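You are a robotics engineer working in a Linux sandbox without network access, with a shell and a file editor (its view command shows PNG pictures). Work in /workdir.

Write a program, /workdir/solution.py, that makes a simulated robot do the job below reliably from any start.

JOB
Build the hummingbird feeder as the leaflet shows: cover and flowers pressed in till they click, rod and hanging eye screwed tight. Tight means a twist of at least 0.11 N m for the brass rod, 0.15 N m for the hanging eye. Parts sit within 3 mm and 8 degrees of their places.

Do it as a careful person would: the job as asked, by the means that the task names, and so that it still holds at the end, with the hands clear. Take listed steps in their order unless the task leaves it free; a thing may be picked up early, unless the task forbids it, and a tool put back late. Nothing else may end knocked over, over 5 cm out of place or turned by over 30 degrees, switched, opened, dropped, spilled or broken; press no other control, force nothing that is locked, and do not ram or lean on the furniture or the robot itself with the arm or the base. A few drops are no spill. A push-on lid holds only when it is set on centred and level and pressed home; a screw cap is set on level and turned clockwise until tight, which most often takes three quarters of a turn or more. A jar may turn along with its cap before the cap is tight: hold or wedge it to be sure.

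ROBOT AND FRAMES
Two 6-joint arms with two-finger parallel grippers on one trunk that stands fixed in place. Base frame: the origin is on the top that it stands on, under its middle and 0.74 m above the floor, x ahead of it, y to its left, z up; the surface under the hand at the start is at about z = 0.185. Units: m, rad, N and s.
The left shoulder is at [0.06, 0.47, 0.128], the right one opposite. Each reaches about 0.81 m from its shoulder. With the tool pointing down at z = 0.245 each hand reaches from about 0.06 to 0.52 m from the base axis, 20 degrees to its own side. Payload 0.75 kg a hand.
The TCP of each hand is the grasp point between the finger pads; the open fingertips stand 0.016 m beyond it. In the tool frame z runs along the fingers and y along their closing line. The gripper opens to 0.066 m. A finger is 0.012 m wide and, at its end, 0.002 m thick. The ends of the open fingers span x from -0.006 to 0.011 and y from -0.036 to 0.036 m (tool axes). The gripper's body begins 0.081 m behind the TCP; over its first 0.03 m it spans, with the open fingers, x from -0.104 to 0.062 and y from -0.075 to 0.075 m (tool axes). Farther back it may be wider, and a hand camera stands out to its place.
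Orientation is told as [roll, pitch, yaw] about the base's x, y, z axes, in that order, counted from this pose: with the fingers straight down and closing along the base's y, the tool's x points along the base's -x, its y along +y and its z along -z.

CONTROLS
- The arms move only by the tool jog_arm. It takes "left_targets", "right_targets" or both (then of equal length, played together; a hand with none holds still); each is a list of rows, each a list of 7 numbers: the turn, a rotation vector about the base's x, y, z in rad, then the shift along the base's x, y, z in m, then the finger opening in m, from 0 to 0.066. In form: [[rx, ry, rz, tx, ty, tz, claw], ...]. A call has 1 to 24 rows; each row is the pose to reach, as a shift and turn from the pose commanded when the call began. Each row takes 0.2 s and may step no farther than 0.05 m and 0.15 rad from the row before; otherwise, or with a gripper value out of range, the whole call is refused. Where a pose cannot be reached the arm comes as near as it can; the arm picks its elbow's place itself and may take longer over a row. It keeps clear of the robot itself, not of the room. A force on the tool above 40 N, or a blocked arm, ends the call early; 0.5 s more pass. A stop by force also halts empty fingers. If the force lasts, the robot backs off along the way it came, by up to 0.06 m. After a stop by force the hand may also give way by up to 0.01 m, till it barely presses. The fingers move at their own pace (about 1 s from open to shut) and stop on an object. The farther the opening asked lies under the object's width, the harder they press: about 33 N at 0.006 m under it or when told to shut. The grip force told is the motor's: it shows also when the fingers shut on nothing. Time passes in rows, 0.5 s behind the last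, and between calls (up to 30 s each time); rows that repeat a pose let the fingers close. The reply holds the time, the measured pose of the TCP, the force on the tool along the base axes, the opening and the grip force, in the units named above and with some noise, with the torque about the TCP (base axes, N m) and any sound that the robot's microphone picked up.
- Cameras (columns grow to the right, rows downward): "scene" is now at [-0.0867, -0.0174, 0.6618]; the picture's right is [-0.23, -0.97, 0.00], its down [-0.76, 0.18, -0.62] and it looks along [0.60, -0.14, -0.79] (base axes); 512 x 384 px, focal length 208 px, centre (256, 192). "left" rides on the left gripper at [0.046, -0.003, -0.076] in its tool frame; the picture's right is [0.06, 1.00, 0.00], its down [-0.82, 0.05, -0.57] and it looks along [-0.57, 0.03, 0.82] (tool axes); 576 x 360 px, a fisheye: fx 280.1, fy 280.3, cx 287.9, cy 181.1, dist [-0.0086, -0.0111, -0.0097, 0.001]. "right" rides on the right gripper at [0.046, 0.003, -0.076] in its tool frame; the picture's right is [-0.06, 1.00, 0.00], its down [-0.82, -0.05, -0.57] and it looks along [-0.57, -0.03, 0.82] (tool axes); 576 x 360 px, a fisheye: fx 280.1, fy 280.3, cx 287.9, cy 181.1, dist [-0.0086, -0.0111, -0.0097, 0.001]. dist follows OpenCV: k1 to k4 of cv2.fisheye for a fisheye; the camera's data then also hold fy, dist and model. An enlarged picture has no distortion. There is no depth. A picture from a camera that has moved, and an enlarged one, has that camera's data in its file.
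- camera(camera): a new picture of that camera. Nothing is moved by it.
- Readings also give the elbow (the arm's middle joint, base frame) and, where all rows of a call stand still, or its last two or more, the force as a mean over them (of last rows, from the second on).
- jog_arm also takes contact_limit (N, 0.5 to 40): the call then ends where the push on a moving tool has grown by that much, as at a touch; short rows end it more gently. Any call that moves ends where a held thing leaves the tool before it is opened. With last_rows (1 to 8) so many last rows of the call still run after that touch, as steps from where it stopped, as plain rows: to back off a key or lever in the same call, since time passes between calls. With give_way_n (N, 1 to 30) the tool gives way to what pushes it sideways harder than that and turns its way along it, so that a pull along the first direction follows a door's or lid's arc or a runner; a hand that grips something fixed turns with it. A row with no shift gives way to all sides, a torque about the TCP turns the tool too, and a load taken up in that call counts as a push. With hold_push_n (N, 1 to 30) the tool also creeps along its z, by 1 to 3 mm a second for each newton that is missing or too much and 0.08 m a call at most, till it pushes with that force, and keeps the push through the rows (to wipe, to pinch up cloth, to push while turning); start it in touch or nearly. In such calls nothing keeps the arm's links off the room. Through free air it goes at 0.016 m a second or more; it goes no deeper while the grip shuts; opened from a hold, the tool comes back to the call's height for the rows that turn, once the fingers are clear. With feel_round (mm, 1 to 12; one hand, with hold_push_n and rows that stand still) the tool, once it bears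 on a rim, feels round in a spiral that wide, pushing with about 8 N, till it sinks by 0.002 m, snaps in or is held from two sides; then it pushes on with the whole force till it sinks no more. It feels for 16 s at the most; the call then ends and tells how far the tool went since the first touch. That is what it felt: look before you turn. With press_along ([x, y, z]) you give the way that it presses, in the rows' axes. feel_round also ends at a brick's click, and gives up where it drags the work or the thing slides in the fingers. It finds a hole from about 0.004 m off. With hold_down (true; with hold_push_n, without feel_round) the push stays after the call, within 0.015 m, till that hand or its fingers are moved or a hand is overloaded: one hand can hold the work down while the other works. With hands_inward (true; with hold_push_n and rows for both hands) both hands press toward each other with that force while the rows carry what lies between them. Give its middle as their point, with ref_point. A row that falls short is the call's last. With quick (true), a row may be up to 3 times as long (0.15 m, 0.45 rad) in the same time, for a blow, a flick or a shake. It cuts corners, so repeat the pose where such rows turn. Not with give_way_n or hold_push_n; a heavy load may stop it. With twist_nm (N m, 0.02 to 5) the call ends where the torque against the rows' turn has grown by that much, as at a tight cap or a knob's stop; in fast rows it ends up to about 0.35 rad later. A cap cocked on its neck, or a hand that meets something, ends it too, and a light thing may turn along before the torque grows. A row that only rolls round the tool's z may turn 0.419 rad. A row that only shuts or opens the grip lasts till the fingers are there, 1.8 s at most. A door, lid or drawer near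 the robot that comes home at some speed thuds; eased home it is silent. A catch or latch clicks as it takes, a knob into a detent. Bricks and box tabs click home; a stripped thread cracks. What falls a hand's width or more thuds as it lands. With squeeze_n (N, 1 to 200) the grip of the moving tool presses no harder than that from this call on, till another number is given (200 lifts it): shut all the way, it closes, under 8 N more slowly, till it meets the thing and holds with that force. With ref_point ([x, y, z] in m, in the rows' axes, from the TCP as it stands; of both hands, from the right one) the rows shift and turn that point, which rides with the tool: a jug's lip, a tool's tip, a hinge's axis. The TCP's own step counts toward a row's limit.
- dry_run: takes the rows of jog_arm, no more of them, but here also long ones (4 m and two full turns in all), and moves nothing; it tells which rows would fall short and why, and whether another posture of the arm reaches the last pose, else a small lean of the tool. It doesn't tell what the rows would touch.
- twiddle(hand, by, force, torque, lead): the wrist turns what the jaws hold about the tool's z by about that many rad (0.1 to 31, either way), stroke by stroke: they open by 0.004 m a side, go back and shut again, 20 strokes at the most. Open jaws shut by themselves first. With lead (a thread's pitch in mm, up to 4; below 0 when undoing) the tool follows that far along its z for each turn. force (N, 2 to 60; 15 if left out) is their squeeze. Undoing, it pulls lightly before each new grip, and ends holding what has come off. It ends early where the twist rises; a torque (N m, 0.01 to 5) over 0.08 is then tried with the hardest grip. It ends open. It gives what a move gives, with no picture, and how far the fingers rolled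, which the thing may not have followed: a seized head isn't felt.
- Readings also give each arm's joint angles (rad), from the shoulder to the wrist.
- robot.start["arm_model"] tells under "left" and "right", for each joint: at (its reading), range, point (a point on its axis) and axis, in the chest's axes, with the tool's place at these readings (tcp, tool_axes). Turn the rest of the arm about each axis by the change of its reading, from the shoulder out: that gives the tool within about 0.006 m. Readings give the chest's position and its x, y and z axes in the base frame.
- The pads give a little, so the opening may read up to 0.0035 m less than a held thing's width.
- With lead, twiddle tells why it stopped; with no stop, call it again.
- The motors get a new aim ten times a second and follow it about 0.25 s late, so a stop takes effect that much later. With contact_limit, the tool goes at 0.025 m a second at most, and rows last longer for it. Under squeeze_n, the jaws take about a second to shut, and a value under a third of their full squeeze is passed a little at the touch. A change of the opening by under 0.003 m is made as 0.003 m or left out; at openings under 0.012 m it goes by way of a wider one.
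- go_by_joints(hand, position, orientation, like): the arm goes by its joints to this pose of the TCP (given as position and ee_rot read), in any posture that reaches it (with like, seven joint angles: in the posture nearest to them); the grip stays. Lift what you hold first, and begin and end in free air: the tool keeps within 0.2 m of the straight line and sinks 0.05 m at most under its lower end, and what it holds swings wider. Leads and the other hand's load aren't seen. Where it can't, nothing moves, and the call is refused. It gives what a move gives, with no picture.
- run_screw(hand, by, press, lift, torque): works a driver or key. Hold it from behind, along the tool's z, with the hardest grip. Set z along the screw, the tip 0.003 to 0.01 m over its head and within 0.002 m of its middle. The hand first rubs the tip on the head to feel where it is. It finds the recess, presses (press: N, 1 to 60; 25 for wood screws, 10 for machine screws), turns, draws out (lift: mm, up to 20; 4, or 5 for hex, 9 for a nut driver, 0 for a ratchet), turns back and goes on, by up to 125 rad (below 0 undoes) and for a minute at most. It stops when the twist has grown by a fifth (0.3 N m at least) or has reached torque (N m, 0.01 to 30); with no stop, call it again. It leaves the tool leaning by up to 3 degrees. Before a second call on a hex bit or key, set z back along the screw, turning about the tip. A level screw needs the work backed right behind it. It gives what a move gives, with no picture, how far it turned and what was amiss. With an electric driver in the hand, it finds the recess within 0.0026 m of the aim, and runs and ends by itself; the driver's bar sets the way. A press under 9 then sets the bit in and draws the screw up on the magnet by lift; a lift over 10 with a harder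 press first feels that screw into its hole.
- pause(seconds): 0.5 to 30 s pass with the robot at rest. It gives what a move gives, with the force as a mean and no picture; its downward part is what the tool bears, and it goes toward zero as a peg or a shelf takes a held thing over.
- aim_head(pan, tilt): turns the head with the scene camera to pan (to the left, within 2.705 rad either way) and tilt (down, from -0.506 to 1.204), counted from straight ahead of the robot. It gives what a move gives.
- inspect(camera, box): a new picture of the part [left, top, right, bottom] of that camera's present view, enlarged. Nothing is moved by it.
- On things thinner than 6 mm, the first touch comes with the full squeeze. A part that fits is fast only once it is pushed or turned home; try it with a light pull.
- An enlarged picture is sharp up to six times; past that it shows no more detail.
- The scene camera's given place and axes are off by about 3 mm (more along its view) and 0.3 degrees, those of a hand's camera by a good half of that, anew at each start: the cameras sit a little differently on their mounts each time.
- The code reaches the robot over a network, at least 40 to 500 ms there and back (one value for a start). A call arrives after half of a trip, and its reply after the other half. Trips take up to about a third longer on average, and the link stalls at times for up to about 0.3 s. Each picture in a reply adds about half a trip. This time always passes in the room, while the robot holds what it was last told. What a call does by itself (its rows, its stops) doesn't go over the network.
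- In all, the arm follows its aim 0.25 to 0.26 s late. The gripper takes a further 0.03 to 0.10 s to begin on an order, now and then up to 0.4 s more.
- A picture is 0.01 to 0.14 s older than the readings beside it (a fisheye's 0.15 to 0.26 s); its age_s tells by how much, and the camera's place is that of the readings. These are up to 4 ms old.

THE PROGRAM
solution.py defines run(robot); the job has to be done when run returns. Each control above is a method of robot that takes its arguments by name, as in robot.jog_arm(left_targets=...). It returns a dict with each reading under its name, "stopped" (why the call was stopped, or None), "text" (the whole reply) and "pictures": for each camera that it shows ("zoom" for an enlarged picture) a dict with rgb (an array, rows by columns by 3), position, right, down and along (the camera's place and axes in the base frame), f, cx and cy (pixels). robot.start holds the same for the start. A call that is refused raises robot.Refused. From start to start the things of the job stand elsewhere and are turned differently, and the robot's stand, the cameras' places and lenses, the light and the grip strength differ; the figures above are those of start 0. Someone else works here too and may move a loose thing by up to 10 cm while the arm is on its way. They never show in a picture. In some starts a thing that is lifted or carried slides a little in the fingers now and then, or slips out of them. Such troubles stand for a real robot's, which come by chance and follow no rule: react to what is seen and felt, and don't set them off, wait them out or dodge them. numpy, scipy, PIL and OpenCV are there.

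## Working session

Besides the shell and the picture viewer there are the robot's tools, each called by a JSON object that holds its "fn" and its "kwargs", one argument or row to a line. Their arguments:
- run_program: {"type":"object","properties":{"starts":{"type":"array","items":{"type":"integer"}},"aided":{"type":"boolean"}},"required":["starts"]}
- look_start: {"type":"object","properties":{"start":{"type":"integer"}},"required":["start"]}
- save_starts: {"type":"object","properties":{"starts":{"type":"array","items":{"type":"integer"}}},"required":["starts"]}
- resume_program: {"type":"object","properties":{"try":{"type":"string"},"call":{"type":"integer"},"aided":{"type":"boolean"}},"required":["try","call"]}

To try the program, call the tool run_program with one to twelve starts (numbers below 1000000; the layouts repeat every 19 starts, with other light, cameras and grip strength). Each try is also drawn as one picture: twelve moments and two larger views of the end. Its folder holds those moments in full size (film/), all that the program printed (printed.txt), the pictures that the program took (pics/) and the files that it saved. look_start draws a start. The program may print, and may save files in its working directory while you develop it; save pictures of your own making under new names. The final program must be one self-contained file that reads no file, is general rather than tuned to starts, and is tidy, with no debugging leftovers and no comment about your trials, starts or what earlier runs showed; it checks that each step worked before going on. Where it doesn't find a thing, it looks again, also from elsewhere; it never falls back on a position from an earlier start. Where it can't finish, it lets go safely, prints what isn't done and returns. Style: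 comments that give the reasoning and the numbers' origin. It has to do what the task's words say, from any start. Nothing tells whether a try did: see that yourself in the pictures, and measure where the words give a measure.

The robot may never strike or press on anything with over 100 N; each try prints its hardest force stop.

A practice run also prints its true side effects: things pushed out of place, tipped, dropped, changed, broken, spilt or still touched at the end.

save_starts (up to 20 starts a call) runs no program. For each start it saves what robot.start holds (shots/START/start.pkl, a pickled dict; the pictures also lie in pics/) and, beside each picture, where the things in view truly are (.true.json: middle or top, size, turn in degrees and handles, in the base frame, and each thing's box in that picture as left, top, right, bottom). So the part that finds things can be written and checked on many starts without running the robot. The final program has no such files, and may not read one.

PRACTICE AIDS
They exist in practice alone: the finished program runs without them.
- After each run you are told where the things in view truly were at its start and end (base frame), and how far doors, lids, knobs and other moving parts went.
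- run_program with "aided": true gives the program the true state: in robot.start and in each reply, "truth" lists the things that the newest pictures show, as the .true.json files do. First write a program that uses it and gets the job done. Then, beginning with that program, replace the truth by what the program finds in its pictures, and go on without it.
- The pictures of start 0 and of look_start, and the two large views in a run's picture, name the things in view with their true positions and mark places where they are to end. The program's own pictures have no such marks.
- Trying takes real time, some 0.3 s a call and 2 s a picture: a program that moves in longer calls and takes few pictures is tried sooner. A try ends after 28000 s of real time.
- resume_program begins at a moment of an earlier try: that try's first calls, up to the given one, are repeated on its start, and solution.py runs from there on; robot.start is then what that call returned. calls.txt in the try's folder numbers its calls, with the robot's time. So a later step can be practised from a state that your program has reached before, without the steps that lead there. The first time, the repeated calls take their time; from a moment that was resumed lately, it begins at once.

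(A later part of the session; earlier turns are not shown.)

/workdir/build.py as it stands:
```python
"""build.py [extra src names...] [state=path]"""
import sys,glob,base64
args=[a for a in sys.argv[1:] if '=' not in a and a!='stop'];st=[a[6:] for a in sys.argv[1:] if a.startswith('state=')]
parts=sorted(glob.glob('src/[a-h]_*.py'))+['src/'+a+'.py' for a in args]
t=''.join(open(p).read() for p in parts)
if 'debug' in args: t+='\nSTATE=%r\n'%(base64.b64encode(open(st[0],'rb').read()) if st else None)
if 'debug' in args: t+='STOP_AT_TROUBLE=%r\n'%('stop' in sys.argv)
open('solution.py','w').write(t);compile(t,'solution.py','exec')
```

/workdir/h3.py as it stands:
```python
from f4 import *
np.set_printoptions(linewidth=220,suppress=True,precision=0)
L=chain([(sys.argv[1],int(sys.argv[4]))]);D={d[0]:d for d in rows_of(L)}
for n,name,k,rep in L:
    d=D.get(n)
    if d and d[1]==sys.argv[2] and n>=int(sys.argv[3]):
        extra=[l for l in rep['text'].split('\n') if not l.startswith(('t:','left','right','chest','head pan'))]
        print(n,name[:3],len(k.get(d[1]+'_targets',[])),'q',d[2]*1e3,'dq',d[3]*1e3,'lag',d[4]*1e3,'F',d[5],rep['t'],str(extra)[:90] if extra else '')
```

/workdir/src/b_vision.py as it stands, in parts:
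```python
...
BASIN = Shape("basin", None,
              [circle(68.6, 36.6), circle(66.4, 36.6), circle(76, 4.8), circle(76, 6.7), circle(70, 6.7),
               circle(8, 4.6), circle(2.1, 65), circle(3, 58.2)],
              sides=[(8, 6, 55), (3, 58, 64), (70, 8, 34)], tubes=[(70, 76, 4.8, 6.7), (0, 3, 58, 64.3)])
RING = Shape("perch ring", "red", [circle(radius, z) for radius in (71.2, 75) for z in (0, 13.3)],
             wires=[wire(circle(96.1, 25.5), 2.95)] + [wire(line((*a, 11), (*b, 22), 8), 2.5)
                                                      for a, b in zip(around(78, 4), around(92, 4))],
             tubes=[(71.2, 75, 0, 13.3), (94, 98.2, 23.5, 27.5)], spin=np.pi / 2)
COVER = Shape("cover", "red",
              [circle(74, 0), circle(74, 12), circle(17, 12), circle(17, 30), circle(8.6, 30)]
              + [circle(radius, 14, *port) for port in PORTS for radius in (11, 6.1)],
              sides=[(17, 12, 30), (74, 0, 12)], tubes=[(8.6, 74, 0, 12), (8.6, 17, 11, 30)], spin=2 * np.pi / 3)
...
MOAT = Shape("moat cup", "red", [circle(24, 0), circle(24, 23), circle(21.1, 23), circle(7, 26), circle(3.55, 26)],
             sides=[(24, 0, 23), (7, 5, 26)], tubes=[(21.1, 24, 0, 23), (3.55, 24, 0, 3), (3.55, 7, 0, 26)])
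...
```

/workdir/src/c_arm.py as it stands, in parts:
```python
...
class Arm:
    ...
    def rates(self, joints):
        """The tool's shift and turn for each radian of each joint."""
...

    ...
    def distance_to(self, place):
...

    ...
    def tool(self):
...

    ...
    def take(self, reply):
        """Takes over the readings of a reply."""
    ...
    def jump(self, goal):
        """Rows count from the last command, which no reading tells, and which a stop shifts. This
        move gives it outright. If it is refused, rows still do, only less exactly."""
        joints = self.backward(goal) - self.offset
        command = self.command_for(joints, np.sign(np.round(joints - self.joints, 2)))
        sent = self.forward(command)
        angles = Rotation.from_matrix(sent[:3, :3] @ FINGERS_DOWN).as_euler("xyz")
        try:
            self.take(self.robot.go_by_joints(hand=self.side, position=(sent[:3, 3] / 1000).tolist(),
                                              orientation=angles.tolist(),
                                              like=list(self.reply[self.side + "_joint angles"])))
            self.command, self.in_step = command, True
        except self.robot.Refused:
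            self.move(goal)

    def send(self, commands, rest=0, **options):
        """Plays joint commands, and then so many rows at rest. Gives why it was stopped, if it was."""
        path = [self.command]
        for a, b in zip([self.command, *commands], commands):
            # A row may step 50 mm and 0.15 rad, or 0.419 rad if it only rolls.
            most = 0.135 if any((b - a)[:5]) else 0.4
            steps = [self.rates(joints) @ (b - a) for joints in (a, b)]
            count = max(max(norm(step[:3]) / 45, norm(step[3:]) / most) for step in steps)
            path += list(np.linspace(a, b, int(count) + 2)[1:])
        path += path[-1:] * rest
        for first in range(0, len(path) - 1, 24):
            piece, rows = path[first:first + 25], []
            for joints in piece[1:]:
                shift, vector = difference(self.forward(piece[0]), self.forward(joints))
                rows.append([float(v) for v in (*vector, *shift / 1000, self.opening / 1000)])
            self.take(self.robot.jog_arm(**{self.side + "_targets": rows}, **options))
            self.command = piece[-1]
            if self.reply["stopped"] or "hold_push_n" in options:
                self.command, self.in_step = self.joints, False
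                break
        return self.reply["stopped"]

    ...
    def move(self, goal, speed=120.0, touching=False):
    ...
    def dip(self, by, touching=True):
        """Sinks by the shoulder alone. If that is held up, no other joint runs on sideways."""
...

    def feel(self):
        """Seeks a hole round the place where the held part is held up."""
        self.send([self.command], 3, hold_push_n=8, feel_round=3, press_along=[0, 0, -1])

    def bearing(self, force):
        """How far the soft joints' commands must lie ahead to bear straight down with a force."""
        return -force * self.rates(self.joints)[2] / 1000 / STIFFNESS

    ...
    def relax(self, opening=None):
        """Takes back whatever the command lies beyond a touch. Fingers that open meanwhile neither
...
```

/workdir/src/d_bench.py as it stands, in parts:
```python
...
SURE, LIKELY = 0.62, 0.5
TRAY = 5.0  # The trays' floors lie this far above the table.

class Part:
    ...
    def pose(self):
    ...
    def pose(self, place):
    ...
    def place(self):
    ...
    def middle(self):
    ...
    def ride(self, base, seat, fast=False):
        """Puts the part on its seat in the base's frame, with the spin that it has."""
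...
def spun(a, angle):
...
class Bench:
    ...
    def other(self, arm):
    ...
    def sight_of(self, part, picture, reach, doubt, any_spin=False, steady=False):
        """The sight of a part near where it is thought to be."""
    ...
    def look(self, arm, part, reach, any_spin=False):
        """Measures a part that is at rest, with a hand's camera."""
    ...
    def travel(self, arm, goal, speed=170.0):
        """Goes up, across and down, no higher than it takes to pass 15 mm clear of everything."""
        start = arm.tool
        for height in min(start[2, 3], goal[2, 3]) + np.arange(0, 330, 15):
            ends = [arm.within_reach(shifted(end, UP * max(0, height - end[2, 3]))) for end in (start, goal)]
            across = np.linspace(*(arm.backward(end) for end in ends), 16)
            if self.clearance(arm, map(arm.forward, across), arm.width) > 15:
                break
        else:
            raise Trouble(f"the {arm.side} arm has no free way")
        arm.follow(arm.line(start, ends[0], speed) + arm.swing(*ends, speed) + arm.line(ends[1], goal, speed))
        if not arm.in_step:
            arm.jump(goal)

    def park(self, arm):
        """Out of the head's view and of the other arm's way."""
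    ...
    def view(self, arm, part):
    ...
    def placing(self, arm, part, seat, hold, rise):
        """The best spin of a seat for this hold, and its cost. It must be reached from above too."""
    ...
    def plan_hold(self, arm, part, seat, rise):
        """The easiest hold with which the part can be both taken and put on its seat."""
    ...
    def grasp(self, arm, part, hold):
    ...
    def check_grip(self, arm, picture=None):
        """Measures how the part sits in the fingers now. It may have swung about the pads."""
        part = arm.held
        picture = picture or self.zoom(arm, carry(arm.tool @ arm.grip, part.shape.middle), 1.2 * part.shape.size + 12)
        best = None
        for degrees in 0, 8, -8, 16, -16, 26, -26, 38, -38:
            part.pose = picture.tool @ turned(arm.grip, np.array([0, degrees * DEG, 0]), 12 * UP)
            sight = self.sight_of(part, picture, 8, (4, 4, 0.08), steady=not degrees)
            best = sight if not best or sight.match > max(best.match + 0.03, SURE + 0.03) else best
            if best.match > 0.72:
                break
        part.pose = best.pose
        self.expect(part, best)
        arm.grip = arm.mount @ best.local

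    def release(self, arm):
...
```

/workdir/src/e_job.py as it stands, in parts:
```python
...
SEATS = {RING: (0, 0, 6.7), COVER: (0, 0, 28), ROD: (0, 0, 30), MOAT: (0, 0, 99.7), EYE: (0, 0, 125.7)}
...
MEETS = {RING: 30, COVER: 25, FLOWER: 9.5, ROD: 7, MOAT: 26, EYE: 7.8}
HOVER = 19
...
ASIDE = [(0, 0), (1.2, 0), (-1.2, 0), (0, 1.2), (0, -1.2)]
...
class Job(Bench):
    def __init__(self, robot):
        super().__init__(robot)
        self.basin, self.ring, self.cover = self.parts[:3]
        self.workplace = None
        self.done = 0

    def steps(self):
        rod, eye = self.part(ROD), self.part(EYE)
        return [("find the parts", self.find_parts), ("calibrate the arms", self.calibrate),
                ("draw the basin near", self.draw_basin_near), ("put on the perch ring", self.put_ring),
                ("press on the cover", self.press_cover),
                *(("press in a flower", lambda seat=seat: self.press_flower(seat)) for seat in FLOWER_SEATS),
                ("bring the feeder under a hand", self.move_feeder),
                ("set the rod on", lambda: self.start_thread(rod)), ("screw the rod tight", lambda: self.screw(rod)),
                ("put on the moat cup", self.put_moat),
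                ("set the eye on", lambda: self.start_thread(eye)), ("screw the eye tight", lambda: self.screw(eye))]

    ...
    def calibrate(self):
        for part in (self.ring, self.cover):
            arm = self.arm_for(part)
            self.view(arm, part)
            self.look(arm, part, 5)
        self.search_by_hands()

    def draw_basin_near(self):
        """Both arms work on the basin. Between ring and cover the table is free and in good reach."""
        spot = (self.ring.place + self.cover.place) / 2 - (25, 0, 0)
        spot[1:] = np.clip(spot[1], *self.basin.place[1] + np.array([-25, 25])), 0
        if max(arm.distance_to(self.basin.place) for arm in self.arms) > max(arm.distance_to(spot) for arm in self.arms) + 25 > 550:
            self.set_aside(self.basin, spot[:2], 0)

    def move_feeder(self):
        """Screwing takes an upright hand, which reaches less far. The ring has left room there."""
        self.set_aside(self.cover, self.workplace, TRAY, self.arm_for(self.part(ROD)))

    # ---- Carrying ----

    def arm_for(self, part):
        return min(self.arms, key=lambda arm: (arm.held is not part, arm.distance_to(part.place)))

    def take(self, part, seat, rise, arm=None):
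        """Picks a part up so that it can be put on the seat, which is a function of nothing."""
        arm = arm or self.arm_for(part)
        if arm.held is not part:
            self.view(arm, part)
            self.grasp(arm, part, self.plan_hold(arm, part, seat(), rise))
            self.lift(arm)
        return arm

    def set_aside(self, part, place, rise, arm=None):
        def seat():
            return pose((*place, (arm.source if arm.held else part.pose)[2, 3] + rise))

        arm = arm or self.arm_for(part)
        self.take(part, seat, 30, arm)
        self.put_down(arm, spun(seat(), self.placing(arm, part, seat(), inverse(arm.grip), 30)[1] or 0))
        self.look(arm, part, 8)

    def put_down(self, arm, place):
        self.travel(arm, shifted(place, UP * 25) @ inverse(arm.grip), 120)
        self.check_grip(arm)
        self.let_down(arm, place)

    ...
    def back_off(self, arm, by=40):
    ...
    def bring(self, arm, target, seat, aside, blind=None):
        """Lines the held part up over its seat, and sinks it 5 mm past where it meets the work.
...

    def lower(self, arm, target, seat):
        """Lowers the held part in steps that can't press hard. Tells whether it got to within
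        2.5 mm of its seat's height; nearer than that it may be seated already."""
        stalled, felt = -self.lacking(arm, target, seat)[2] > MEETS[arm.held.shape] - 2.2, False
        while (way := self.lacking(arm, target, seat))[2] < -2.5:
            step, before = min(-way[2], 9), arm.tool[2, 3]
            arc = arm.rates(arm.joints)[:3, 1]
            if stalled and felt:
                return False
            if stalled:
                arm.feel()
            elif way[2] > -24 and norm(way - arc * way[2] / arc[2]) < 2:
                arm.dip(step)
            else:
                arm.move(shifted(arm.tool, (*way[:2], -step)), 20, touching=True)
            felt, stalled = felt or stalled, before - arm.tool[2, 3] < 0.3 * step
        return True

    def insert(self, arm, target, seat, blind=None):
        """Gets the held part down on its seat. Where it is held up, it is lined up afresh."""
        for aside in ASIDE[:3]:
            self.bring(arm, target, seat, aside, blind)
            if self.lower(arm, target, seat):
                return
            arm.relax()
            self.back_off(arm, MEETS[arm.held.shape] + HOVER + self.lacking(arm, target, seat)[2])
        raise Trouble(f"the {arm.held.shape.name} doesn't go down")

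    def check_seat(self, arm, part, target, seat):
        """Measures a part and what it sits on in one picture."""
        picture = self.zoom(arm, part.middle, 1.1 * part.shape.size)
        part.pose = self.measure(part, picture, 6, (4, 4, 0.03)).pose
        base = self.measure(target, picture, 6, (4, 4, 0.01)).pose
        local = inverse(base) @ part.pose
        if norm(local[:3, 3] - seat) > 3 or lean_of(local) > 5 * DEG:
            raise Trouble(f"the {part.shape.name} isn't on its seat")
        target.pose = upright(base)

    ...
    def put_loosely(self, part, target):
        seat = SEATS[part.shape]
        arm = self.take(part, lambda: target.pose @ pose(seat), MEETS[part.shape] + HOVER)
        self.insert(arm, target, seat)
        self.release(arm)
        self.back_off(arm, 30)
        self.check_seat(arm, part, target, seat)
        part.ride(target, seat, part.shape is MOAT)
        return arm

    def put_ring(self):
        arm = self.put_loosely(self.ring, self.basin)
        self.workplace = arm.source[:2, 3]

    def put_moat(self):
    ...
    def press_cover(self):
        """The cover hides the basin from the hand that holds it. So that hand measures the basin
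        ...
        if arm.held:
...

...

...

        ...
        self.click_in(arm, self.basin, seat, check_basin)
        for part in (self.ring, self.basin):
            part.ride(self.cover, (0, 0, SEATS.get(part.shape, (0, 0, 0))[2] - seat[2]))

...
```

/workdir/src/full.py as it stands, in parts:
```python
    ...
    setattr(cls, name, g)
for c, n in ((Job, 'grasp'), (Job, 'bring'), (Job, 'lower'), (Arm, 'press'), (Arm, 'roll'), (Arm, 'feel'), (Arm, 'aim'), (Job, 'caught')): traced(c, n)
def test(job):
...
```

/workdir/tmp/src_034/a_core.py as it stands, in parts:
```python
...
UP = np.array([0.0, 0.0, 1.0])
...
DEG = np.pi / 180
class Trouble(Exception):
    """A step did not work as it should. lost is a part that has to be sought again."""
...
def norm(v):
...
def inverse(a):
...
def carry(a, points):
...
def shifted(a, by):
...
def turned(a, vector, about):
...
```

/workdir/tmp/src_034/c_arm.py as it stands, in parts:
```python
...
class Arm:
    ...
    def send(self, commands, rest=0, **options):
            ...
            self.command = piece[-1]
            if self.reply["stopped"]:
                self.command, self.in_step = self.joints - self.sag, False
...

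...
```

```bash
cd /workdir && python3 - <<'EOF'
def sub(p,*pairs):
    t=open(p).read()
    for a,b in pairs:
        assert t.count(a)==1,(p,a,t.count(a))
        t=t.replace(a,b)
    open(p,'w').write(t)
open('ed.py','w').write('''def sub(p,*pairs):
    p='src/'+p if not p.startswith('src/') else p
    t=open(p).read()
    for a,b in pairs:
        assert t.count(a)==1,(p,a,t.count(a))
        t=t.replace(a,b)
    open(p,'w').write(t)
def cut(p,start,end,new):
    p='src/'+p;t=open(p).read()
    assert t.count(start)==1,(start,t.count(start))
    i=t.index(start);j=t.index(end,i+1) if end else len(t)
    open(p,'w').write(t[:i]+new+t[j:])
''')
from ed import *
cut('c_arm.py','    def feel(self):','    def bearing','')
sub('c_arm.py',('if self.reply["stopped"] or "hold_push_n" in options:','if self.reply["stopped"]:'),
 ('''and which a stop shifts. This
        move gives it outright.''','''and which a stop of either
        arm shifts. This move gives it outright.'''))
sub('d_bench.py',('''        if not arm.in_step:
            arm.jump(goal)

    def park''','''        arm.jump(goal)

    def park'''),
('''        for degrees in 0, 8, -8, 16, -16, 26, -26, 38, -38:
            part.pose = picture.tool @ turned(arm.grip, np.array([0, degrees * DEG, 0]), 12 * UP)
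            sight = self.sight_of(part, picture, 8, (4, 4, 0.08), steady=not degrees)
''','''        for swing in RING_SWINGS if part.shape is RING else SWINGS:
            part.pose = picture.tool @ turned(arm.grip, np.array(swing) * DEG, 12 * UP)
            sight = self.sight_of(part, picture, 8, (4, 4, 0.08), steady=not any(swing))
'''),
('''TRAY = 5.0''','''# How a held part may have swung, in degrees about the tool's axes: most parts about the line
# between the pads, the ring about its wire, or round the fingers as they shut on its curve.
SWINGS = [(0, y, 0) for y in (0, 8, -8, 16, -16, 26, -26, 38, -38)]
RING_SWINGS = [(x, 0, z) for x in (0, 5, -5, 10, -10, 16, -16) for z in (0, 6, -6)]
TRAY = 5.0'''))
cut('e_job.py','    def lower(self','    def check_seat','''    def lower(self, arm, target, seat):
        """Lowers the held part till it is nearly seated, or held up. A step of 9 mm can't press
        with more than about 9 N."""
        while (way := self.lacking(arm, target, seat))[2] < -2.5:
            step, before = min(-way[2], 9), arm.tool[2, 3]
            arc = arm.rates(arm.joints)[:3, 1]
            if way[2] > -24 and norm(way - arc * way[2] / arc[2]) < 2:
                arm.dip(step)
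            else:
                arm.move(shifted(arm.tool, (*way[:2], -step)), 20, touching=True)
            if before - arm.tool[2, 3] < 0.3 * step:
                break

    def insert(self, arm, target, seat, blind=None):
        """Gets the held part down on its seat. Where it is held up, it is lined up afresh."""
        for aside in ASIDE:
            self.bring(arm, target, seat, aside, blind)
            self.lower(arm, target, seat)
            # A part that is held up may have slid or swung in the fingers instead of stopping them.
            self.check_grip(arm)
            lacking = self.lacking(arm, target, seat)[2]
            if lacking > -5:
                return
            arm.relax()
            self.back_off(arm, MEETS[arm.held.shape] + HOVER + lacking)
        raise Trouble(f"the {arm.held.shape.name} doesn't go down")

''')
cut('e_job.py','    def draw_basin_near','    # ---- Carrying','''    def draw_basin_near(self):
        """Both arms work on the basin. Between ring and cover the table is free and in good reach.
        The trays leave 40 mm to spare there; half of that goes to the arm with more to do."""
        spot = (self.ring.place + self.cover.place) / 2 - (25, 0, 0)
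        spot[1] += 20 * np.sign(self.cover.place[1] - spot[1])
        spot[1:] = np.clip(spot[1], *self.basin.place[1] + np.array([-25, 25])), self.basin.place[2]
        if max(arm.distance_to(self.basin.place) for arm in self.arms) > max(arm.distance_to(spot) for arm in self.arms) + 25 > 550:
            self.set_aside(self.arm_for(self.basin), self.basin, spot)

    def move_feeder(self, toward, reach):
        """Takes the feeder to where the ring or the cover lay, if it stands beyond this reach of
        the arm there. From the other tray it is handed over by way of the middle."""
        arm = min(self.arms, key=lambda arm: arm.distance_to(self.rooms[toward]))
        if arm.distance_to(self.cover.place) > arm.distance_to(self.rooms[BASIN]) + 60:
            self.set_aside(self.other(arm), self.cover, self.rooms[BASIN] + SEATS[COVER])
        if arm.held or arm.distance_to(self.cover.place) > reach:
            self.set_aside(arm, self.cover, self.rooms[toward] + SEATS[COVER])

''')
cut('e_job.py','    def set_aside','    def put_down','''    def set_aside(self, arm, part, place):
        self.take(part, lambda: pose(place), 30, arm)
        self.put_down(arm, spun(pose(place), self.placing(arm, part, pose(place), inverse(arm.grip), 30)[1] or 0))
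        self.look(arm, part, 8)

''')
sub('e_job.py',('self.workplace = None','self.rooms = {}'),
('''                *(("press in a flower"''','''                # The far ports lie 24 mm farther, and from 630 mm on the hand has to lie low.
                ("bring the feeder near the flowers", lambda: self.move_feeder(COVER, 600)),
                *(("press in a flower"'''),
('''                ("bring the feeder under a hand", self.move_feeder),
''','''                # Screwing takes an upright hand, which reaches less far.
                ("bring the feeder near the rod", lambda: self.move_feeder(RING, 0)),
'''),
('''        arm = self.take(part, lambda: target.pose @ pose(seat), MEETS[part.shape] + HOVER)
        self.insert(arm, target, seat)
        self.release(arm)
        self.back_off(arm, 30)
        self.check_seat(arm, part, target, seat)
        part.ride(target, seat, part.shape is MOAT)
        return arm

    def put_ring(self):
        arm = self.put_loosely(self.ring, self.basin)
        self.workplace = arm.source[:2, 3]
''','''        arm = self.arm_for(part)
        if not arm.held and norm(part.place - carry(target.pose, seat)) < 15:
            self.view(arm, part)
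        if arm.held or norm(part.place - carry(target.pose, seat)) > 5:
            self.take(part, lambda: target.pose @ pose(seat), MEETS[part.shape] + HOVER)
            self.insert(arm, target, seat)
            self.release(arm)
            self.back_off(arm, 30)
        self.check_seat(arm, part, target, seat)
        part.ride(target, seat, part.shape is MOAT)

    def put_ring(self):
        self.put_loosely(self.ring, self.basin)
'''),
('''            self.grasp(arm, part, self.plan_hold(arm, part, seat(), rise))
''','''            self.grasp(arm, part, self.plan_hold(arm, part, seat(), rise))
            self.rooms.setdefault(part.shape, arm.source[:3, 3])
'''),
('''        for part in (self.ring, self.basin):
            part.ride(''','''        self.rooms[BASIN] = self.basin.place
        for part in (self.ring, self.basin):
            part.ride('''))
sub('debug.py',("(Arm, 'feel'), ",""),("(Job, 'lower'), ","(Job, 'lower'), (Job, 'insert'), "))
EOF
python3 build.py debug full
```

```text
Traceback (most recent call last):
  File "<stdin>", line 138, in <module>
  File "/workdir/ed.py", line 5, in sub
    assert t.count(a)==1,(p,a,t.count(a))
           ^^^^^^^^^^^^^
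AssertionError: ('src/debug.py', "(Arm, 'feel'), ", 0)
```

{"fn": "run_program", "kwargs": {
  "starts": [0,2,3,4,9,11],
  "aided": true
}}

```text
start 0: the program crashed; ended at 0 s after 0 calls; force stops 0; side effects: none; picture: runs/039_start0/film.png
truly, at the start (base frame, m): nectar basin middle [0.46, -0.089, 0.033], turned -67.0 degrees; perch ring middle [0.421, -0.327, 0.02], turned 91.0 degrees; ant moat cup middle [0.585, -0.264, 0.018], turned 91.0 degrees; feeder cover middle [0.431, 0.142, 0.02], turned 90.0 degrees; flower port middle [0.591, 0.084, 0.019], turned 90.0 degrees; flower port middle [0.591, 0.144, 0.019], turned 90.0 degrees; flower port middle [0.624, 0.245, 0.017], turned -80.0 degrees; brass rod middle [0.589, -0.336, 0.057], turned 91.0 degrees; hanging eye middle [0.59, -0.396, 0.029], turned 91.0 degrees; breakfast plate middle [0.255, -0.83, 0.196], turned 180.0 degrees; berry bowl middle [0.295, -1.035, 0.208], turned 180.0 degrees
truly, at the end (base frame, m): nectar basin middle [0.46, -0.089, 0.033], turned -67.0 degrees; perch ring middle [0.421, -0.327, 0.02], turned 91.0 degrees; ant moat cup middle [0.585, -0.264, 0.018], turned 91.0 degrees; feeder cover middle [0.431, 0.142, 0.02], turned 90.0 degrees; flower port middle [0.591, 0.084, 0.019], turned 90.0 degrees; flower port middle [0.591, 0.144, 0.019], turned 90.0 degrees; flower port middle [0.624, 0.245, 0.017], turned -80.0 degrees; brass rod middle [0.589, -0.336, 0.057], turned 91.0 degrees; hanging eye middle [0.59, -0.396, 0.029], turned 91.0 degrees; breakfast plate middle [0.255, -0.83, 0.196], turned 180.0 degrees; berry bowl middle [0.295, -1.035, 0.208], turned 180.0 degrees
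Traceback (most recent call last):
  File "solution.py", line 1621, in <module>
    for c, n in ((Job, 'grasp'), (Job, 'bring'), (Job, 'lower'), (Arm, 'press'), (Arm, 'roll'), (Arm, 'feel'), (Arm, 'aim'), (Job, 'caught')): traced(c, n)
                                                                                                                                               ~~~~~~^^^^^^
  File "solution.py", line 1613, in traced
    f = getattr(cls, name)
AttributeError: type object 'Arm' has no attribute 'feel'

start 2: the program crashed; ended at 0 s after 0 calls; force stops 0; side effects: none; picture: runs/039_start2/film.png
truly, at the start (base frame, m): nectar basin middle [0.465, 0.037, 0.033], turned 128.0 degrees; perch ring middle [0.432, -0.251, 0.02], turned 91.0 degrees; ant moat cup middle [0.597, -0.189, 0.018], turned 91.0 degrees; feeder cover middle [0.436, 0.292, 0.02], turned 85.0 degrees; flower port middle [0.59, 0.219, 0.019], turned 85.0 degrees; flower port middle [0.595, 0.278, 0.019], turned 85.0 degrees; flower port middle [0.625, 0.351, 0.017], turned -21.0 degrees; brass rod middle [0.6, -0.261, 0.057], turned 91.0 degrees; hanging eye middle [0.601, -0.321, 0.029], turned 91.0 degrees; feeder leaflet middle [0.183, 0.095, 0.133], turned 91.0 degrees; flower tray middle [0.475, 0.289, 0.009], turned 85.0 degrees; perch tray middle [0.482, -0.25, 0.007], turned 91.0 degrees
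truly, at the end (base frame, m): nectar basin middle [0.465, 0.037, 0.033], turned 128.0 degrees; perch ring middle [0.432, -0.251, 0.02], turned 91.0 degrees; ant moat cup middle [0.597, -0.189, 0.018], turned 91.0 degrees; feeder cover middle [0.436, 0.292, 0.02], turned 85.0 degrees; flower port middle [0.59, 0.219, 0.019], turned 85.0 degrees; flower port middle [0.595, 0.278, 0.019], turned 85.0 degrees; flower port middle [0.625, 0.351, 0.017], turned -21.0 degrees; brass rod middle [0.6, -0.261, 0.057], turned 91.0 degrees; hanging eye middle [0.601, -0.321, 0.029], turned 91.0 degrees; feeder leaflet middle [0.183, 0.095, 0.133], turned 91.0 degrees; flower tray middle [0.475, 0.289, 0.009], turned 85.0 degrees; perch tray middle [0.482, -0.25, 0.007], turned 91.0 degrees
Traceback (most recent call last):
  File "solution.py", line 1621, in <module>
    for c, n in ((Job, 'grasp'), (Job, 'bring'), (Job, 'lower'), (Arm, 'press'), (Arm, 'roll'), (Arm, 'feel'), (Arm, 'aim'), (Job, 'caught')): traced(c, n)
                                                                                                                                               ~~~~~~^^^^^^
  File "solution.py", line 1613, in traced
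    f = getattr(cls, name)
AttributeError: type object 'Arm' has no attribute 'feel'

start 3: the program crashed; ended at 0 s after 0 calls; force stops 0; side effects: none; picture: runs/039_start3/film.png
truly, at the start (base frame, m): nectar basin middle [0.569, 0.005, 0.033], turned -111.0 degrees; perch ring middle [0.418, -0.283, 0.02], turned 88.0 degrees; ant moat cup middle [0.585, -0.229, 0.018], turned 88.0 degrees; feeder cover middle [0.451, 0.237, 0.02], turned 89.0 degrees; flower port middle [0.61, 0.176, 0.019], turned 89.0 degrees; flower port middle [0.611, 0.236, 0.019], turned 89.0 degrees; flower port middle [0.55, 0.406, 0.012], turned 123.0 degrees; brass rod middle [0.585, -0.301, 0.057], turned 88.0 degrees; hanging eye middle [0.583, -0.361, 0.029], turned 88.0 degrees; breakfast plate middle [0.255, -0.78, 0.196], turned 180.0 degrees; flower tray middle [0.491, 0.237, 0.009], turned 89.0 degrees; feeder leaflet middle [0.181, 0.048, 0.133], turned 91.0 degrees; berry bowl middle [0.295, -0.985, 0.208], turned 180.0 degrees
truly, at the end (base frame, m): nectar basin middle [0.569, 0.005, 0.033], turned -111.0 degrees; perch ring middle [0.418, -0.283, 0.02], turned 88.0 degrees; ant moat cup middle [0.585, -0.229, 0.018], turned 88.0 degrees; feeder cover middle [0.451, 0.237, 0.02], turned 89.0 degrees; flower port middle [0.61, 0.176, 0.019], turned 89.0 degrees; flower port middle [0.611, 0.236, 0.019], turned 89.0 degrees; flower port middle [0.55, 0.406, 0.012], turned 123.0 degrees; brass rod middle [0.585, -0.301, 0.057], turned 88.0 degrees; hanging eye middle [0.583, -0.361, 0.029], turned 88.0 degrees; breakfast plate middle [0.255, -0.78, 0.196], turned 180.0 degrees; flower tray middle [0.491, 0.237, 0.009], turned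 89.0 degrees; feeder leaflet middle [0.181, 0.048, 0.133], turned 91.0 degrees; berry bowl middle [0.295, -0.985, 0.208], turned 180.0 degrees
Traceback (most recent call last):
  File "solution.py", line 1621, in <module>
    for c, n in ((Job, 'grasp'), (Job, 'bring'), (Job, 'lower'), (Arm, 'press'), (Arm, 'roll'), (Arm, 'feel'), (Arm, 'aim'), (Job, 'caught')): traced(c, n)
                                                                                                                                               ~~~~~~^^^^^^
  File "solution.py", line 1613, in traced
    f = getattr(cls, name)
AttributeError: type object 'Arm' has no attribute 'feel'

start 4: the program crashed; ended at 0 s after 0 calls; force stops 0; side effects: none; picture: runs/039_start4/film.png
truly, at the start (base frame, m): nectar basin middle [0.172, 0.009, 0.033], turned -4.0 degrees; perch ring middle [0.018, -0.215, 0.02], turned 91.0 degrees; ant moat cup middle [0.182, -0.151, 0.018], turned 91.0 degrees; feeder cover middle [0.027, 0.245, 0.02], turned 91.0 degrees; flower port middle [0.188, 0.188, 0.019], turned 91.0 degrees; flower port middle [0.187, 0.248, 0.019], turned 91.0 degrees; flower port middle [0.214, 0.341, 0.017], turned 87.0 degrees; brass rod middle [0.187, -0.223, 0.057], turned 91.0 degrees; hanging eye middle [0.188, -0.283, 0.029], turned 91.0 degrees; perch tray middle [0.068, -0.213, 0.007], turned 91.0 degrees; flower tray middle [0.067, 0.245, 0.009], turned 91.0 degrees
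truly, at the end (base frame, m): nectar basin middle [0.172, 0.009, 0.033], turned -4.0 degrees; perch ring middle [0.018, -0.215, 0.02], turned 91.0 degrees; ant moat cup middle [0.182, -0.151, 0.018], turned 91.0 degrees; feeder cover middle [0.027, 0.245, 0.02], turned 91.0 degrees; flower port middle [0.188, 0.188, 0.019], turned 91.0 degrees; flower port middle [0.187, 0.248, 0.019], turned 91.0 degrees; flower port middle [0.214, 0.341, 0.017], turned 87.0 degrees; brass rod middle [0.187, -0.223, 0.057], turned 91.0 degrees; hanging eye middle [0.188, -0.283, 0.029], turned 91.0 degrees; perch tray middle [0.068, -0.213, 0.007], turned 91.0 degrees; flower tray middle [0.067, 0.245, 0.009], turned 91.0 degrees
Traceback (most recent call last):
  File "solution.py", line 1621, in <module>
    for c, n in ((Job, 'grasp'), (Job, 'bring'), (Job, 'lower'), (Arm, 'press'), (Arm, 'roll'), (Arm, 'feel'), (Arm, 'aim'), (Job, 'caught')): traced(c, n)
                                                                                                                                               ~~~~~~^^^^^^
  File "solution.py", line 1613, in traced
    f = getattr(cls, name)
AttributeError: type object 'Arm' has no attribute 'feel'

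start 9: the program crashed; ended at 0 s after 0 calls; force stops 0; side effects: none; picture: runs/039_start9/film.png
truly, at the start (base frame, m): nectar basin middle [0.564, 0.014, 0.033], turned -180.0 degrees; perch ring middle [0.41, -0.254, 0.02], turned 89.0 degrees; ant moat cup middle [0.576, -0.197, 0.018], turned 89.0 degrees; feeder cover middle [0.432, 0.267, 0.02], turned 93.0 degrees; flower port middle [0.595, 0.216, 0.019], turned 93.0 degrees; flower port middle [0.592, 0.276, 0.019], turned 93.0 degrees; flower port middle [0.586, 0.403, 0.01], turned 11.0 degrees; brass rod middle [0.578, -0.269, 0.057], turned 89.0 degrees; hanging eye middle [0.577, -0.329, 0.029], turned 89.0 degrees; breakfast plate middle [0.255, -0.73, 0.196], turned 180.0 degrees; berry bowl middle [0.295, -0.935, 0.208], turned 180.0 degrees; flower tray middle [0.472, 0.269, 0.009], turned 93.0 degrees; feeder leaflet middle [0.179, 0.052, 0.133], turned 90.0 degrees
truly, at the end (base frame, m): nectar basin middle [0.564, 0.014, 0.033], turned -180.0 degrees; perch ring middle [0.41, -0.254, 0.02], turned 89.0 degrees; ant moat cup middle [0.576, -0.197, 0.018], turned 89.0 degrees; feeder cover middle [0.432, 0.267, 0.02], turned 93.0 degrees; flower port middle [0.595, 0.216, 0.019], turned 93.0 degrees; flower port middle [0.592, 0.276, 0.019], turned 93.0 degrees; flower port middle [0.586, 0.403, 0.01], turned 11.0 degrees; brass rod middle [0.578, -0.269, 0.057], turned 89.0 degrees; hanging eye middle [0.577, -0.329, 0.029], turned 89.0 degrees; breakfast plate middle [0.255, -0.73, 0.196], turned 180.0 degrees; berry bowl middle [0.295, -0.935, 0.208], turned 180.0 degrees; flower tray middle [0.472, 0.269, 0.009], turned 93.0 degrees; feeder leaflet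 middle [0.179, 0.052, 0.133], turned 90.0 degrees
Traceback (most recent call last):
  File "solution.py", line 1621, in <module>
    for c, n in ((Job, 'grasp'), (Job, 'bring'), (Job, 'lower'), (Arm, 'press'), (Arm, 'roll'), (Arm, 'feel'), (Arm, 'aim'), (Job, 'caught')): traced(c, n)
                                                                                                                                               ~~~~~~^^^^^^
  File "solution.py", line 1613, in traced
    f = getattr(cls, name)
AttributeError: type object 'Arm' has no attribute 'feel'

start 11: the program crashed; ended at 0 s after 0 calls; force stops 0; side effects: none; picture: runs/039_start11/film.png
truly, at the start (base frame, m): nectar basin middle [0.572, -0.097, 0.033], turned -11.0 degrees; perch ring middle [0.421, -0.345, 0.02], turned 92.0 degrees; ant moat cup middle [0.584, -0.28, 0.018], turned 92.0 degrees; feeder cover middle [0.422, 0.202, 0.02], turned 88.0 degrees; flower port middle [0.58, 0.137, 0.019], turned 88.0 degrees; flower port middle [0.582, 0.197, 0.019], turned 88.0 degrees; flower port middle [0.577, 0.289, 0.017], turned -145.0 degrees; brass rod middle [0.589, -0.352, 0.057], turned 92.0 degrees; hanging eye middle [0.591, -0.412, 0.029], turned 92.0 degrees; feeder leaflet middle [0.178, 0.032, 0.133], turned 90.0 degrees; flower tray middle [0.462, 0.201, 0.009], turned 88.0 degrees; perch tray middle [0.471, -0.344, 0.007], turned 92.0 degrees
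truly, at the end (base frame, m): nectar basin middle [0.572, -0.097, 0.033], turned -11.0 degrees; perch ring middle [0.421, -0.345, 0.02], turned 92.0 degrees; ant moat cup middle [0.584, -0.28, 0.018], turned 92.0 degrees; feeder cover middle [0.422, 0.202, 0.02], turned 88.0 degrees; flower port middle [0.58, 0.137, 0.019], turned 88.0 degrees; flower port middle [0.582, 0.197, 0.019], turned 88.0 degrees; flower port middle [0.577, 0.289, 0.017], turned -145.0 degrees; brass rod middle [0.589, -0.352, 0.057], turned 92.0 degrees; hanging eye middle [0.591, -0.412, 0.029], turned 92.0 degrees; feeder leaflet middle [0.178, 0.032, 0.133], turned 90.0 degrees; flower tray middle [0.462, 0.201, 0.009], turned 88.0 degrees; perch tray middle [0.471, -0.344, 0.007], turned 92.0 degrees
Traceback (most recent call last):
  File "solution.py", line 1621, in <module>
    for c, n in ((Job, 'grasp'), (Job, 'bring'), (Job, 'lower'), (Arm, 'press'), (Arm, 'roll'), (Arm, 'feel'), (Arm, 'aim'), (Job, 'caught')): traced(c, n)
                                                                                                                                               ~~~~~~^^^^^^
  File "solution.py", line 1613, in traced
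    f = getattr(cls, name)
AttributeError: type object 'Arm' has no attribute 'feel'
```

```bash
cd /workdir && python3 - <<'EOF'
from ed import *
sub('debug.py',("(Arm, 'feel'), ","(Arm, 'twist'), "),("(Job, 'lower'), ","(Job, 'insert'), ")) if "(Arm, 'feel'), " in open('src/debug.py').read() else print('no feel')
EOF
grep -n "traced(c" src/debug.py; grep -n "twist\|ASIDE\|rooms" src/*.py | cut -c1-150
```

```text
no feel
src/c_arm.py:258:    def twist(self, point, by, force):
src/e_job.py:14:ASIDE = [(0, 0), (1.2, 0), (-1.2, 0), (0, 1.2), (0, -1.2)]
src/e_job.py:27:        self.rooms = {}
src/e_job.py:90:        arm = min(self.arms, key=lambda arm: arm.distance_to(self.rooms[toward]))
src/e_job.py:91:        if arm.distance_to(self.cover.place) > arm.distance_to(self.rooms[BASIN]) + 60:
src/e_job.py:92:            self.set_aside(self.other(arm), self.cover, self.rooms[BASIN] + SEATS[COVER])
src/e_job.py:94:            self.set_aside(arm, self.cover, self.rooms[toward] + SEATS[COVER])
src/e_job.py:107:            self.rooms.setdefault(part.shape, arm.source[:3, 3])
src/e_job.py:181:        for aside in ASIDE:
src/e_job.py:254:        self.rooms[BASIN] = self.basin.place
src/e_job.py:282:        for aside in ASIDE:
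src/e_job.py:285:            arm.twist(arm.grip[:3, 3], 0.5, 5)
src/e_job.py:292:        """One stroke. Tells whether the nut is tight: the twist rose, and at once rose again."""
src/e_job.py:297:            arm.roll(end + 0.4 * stops, 0.1, PITCH, twist_nm=TWISTS[part.shape])
src/t6.py:15:        R.send([R.command*(1-E)+2.75*E],1,twist_nm=0.25);total+=R.joints[5]-r0
src/t7.py:16:            R.send([base+E*2.75*(i+1)+R.bearing(8+2*i)],1,twist_nm=0.25);total+=R.joints[5]-r0
```

```bash
cd /workdir && python3 - <<'EOF'
from ed import *
sub('full.py',("(Arm, 'feel'), ","(Arm, 'twist'), "),("(Job, 'lower'), ","(Job, 'insert'), "))
t=open('build.py').read().replace("compile(t,'solution.py','exec')","exec(compile(t,'solution.py','exec'),{'__name__':'x'});print('built')")
open('build.py','w').write(t)
EOF
rm -rf runs/039*; python3 build.py debug full
```

```text
built
```

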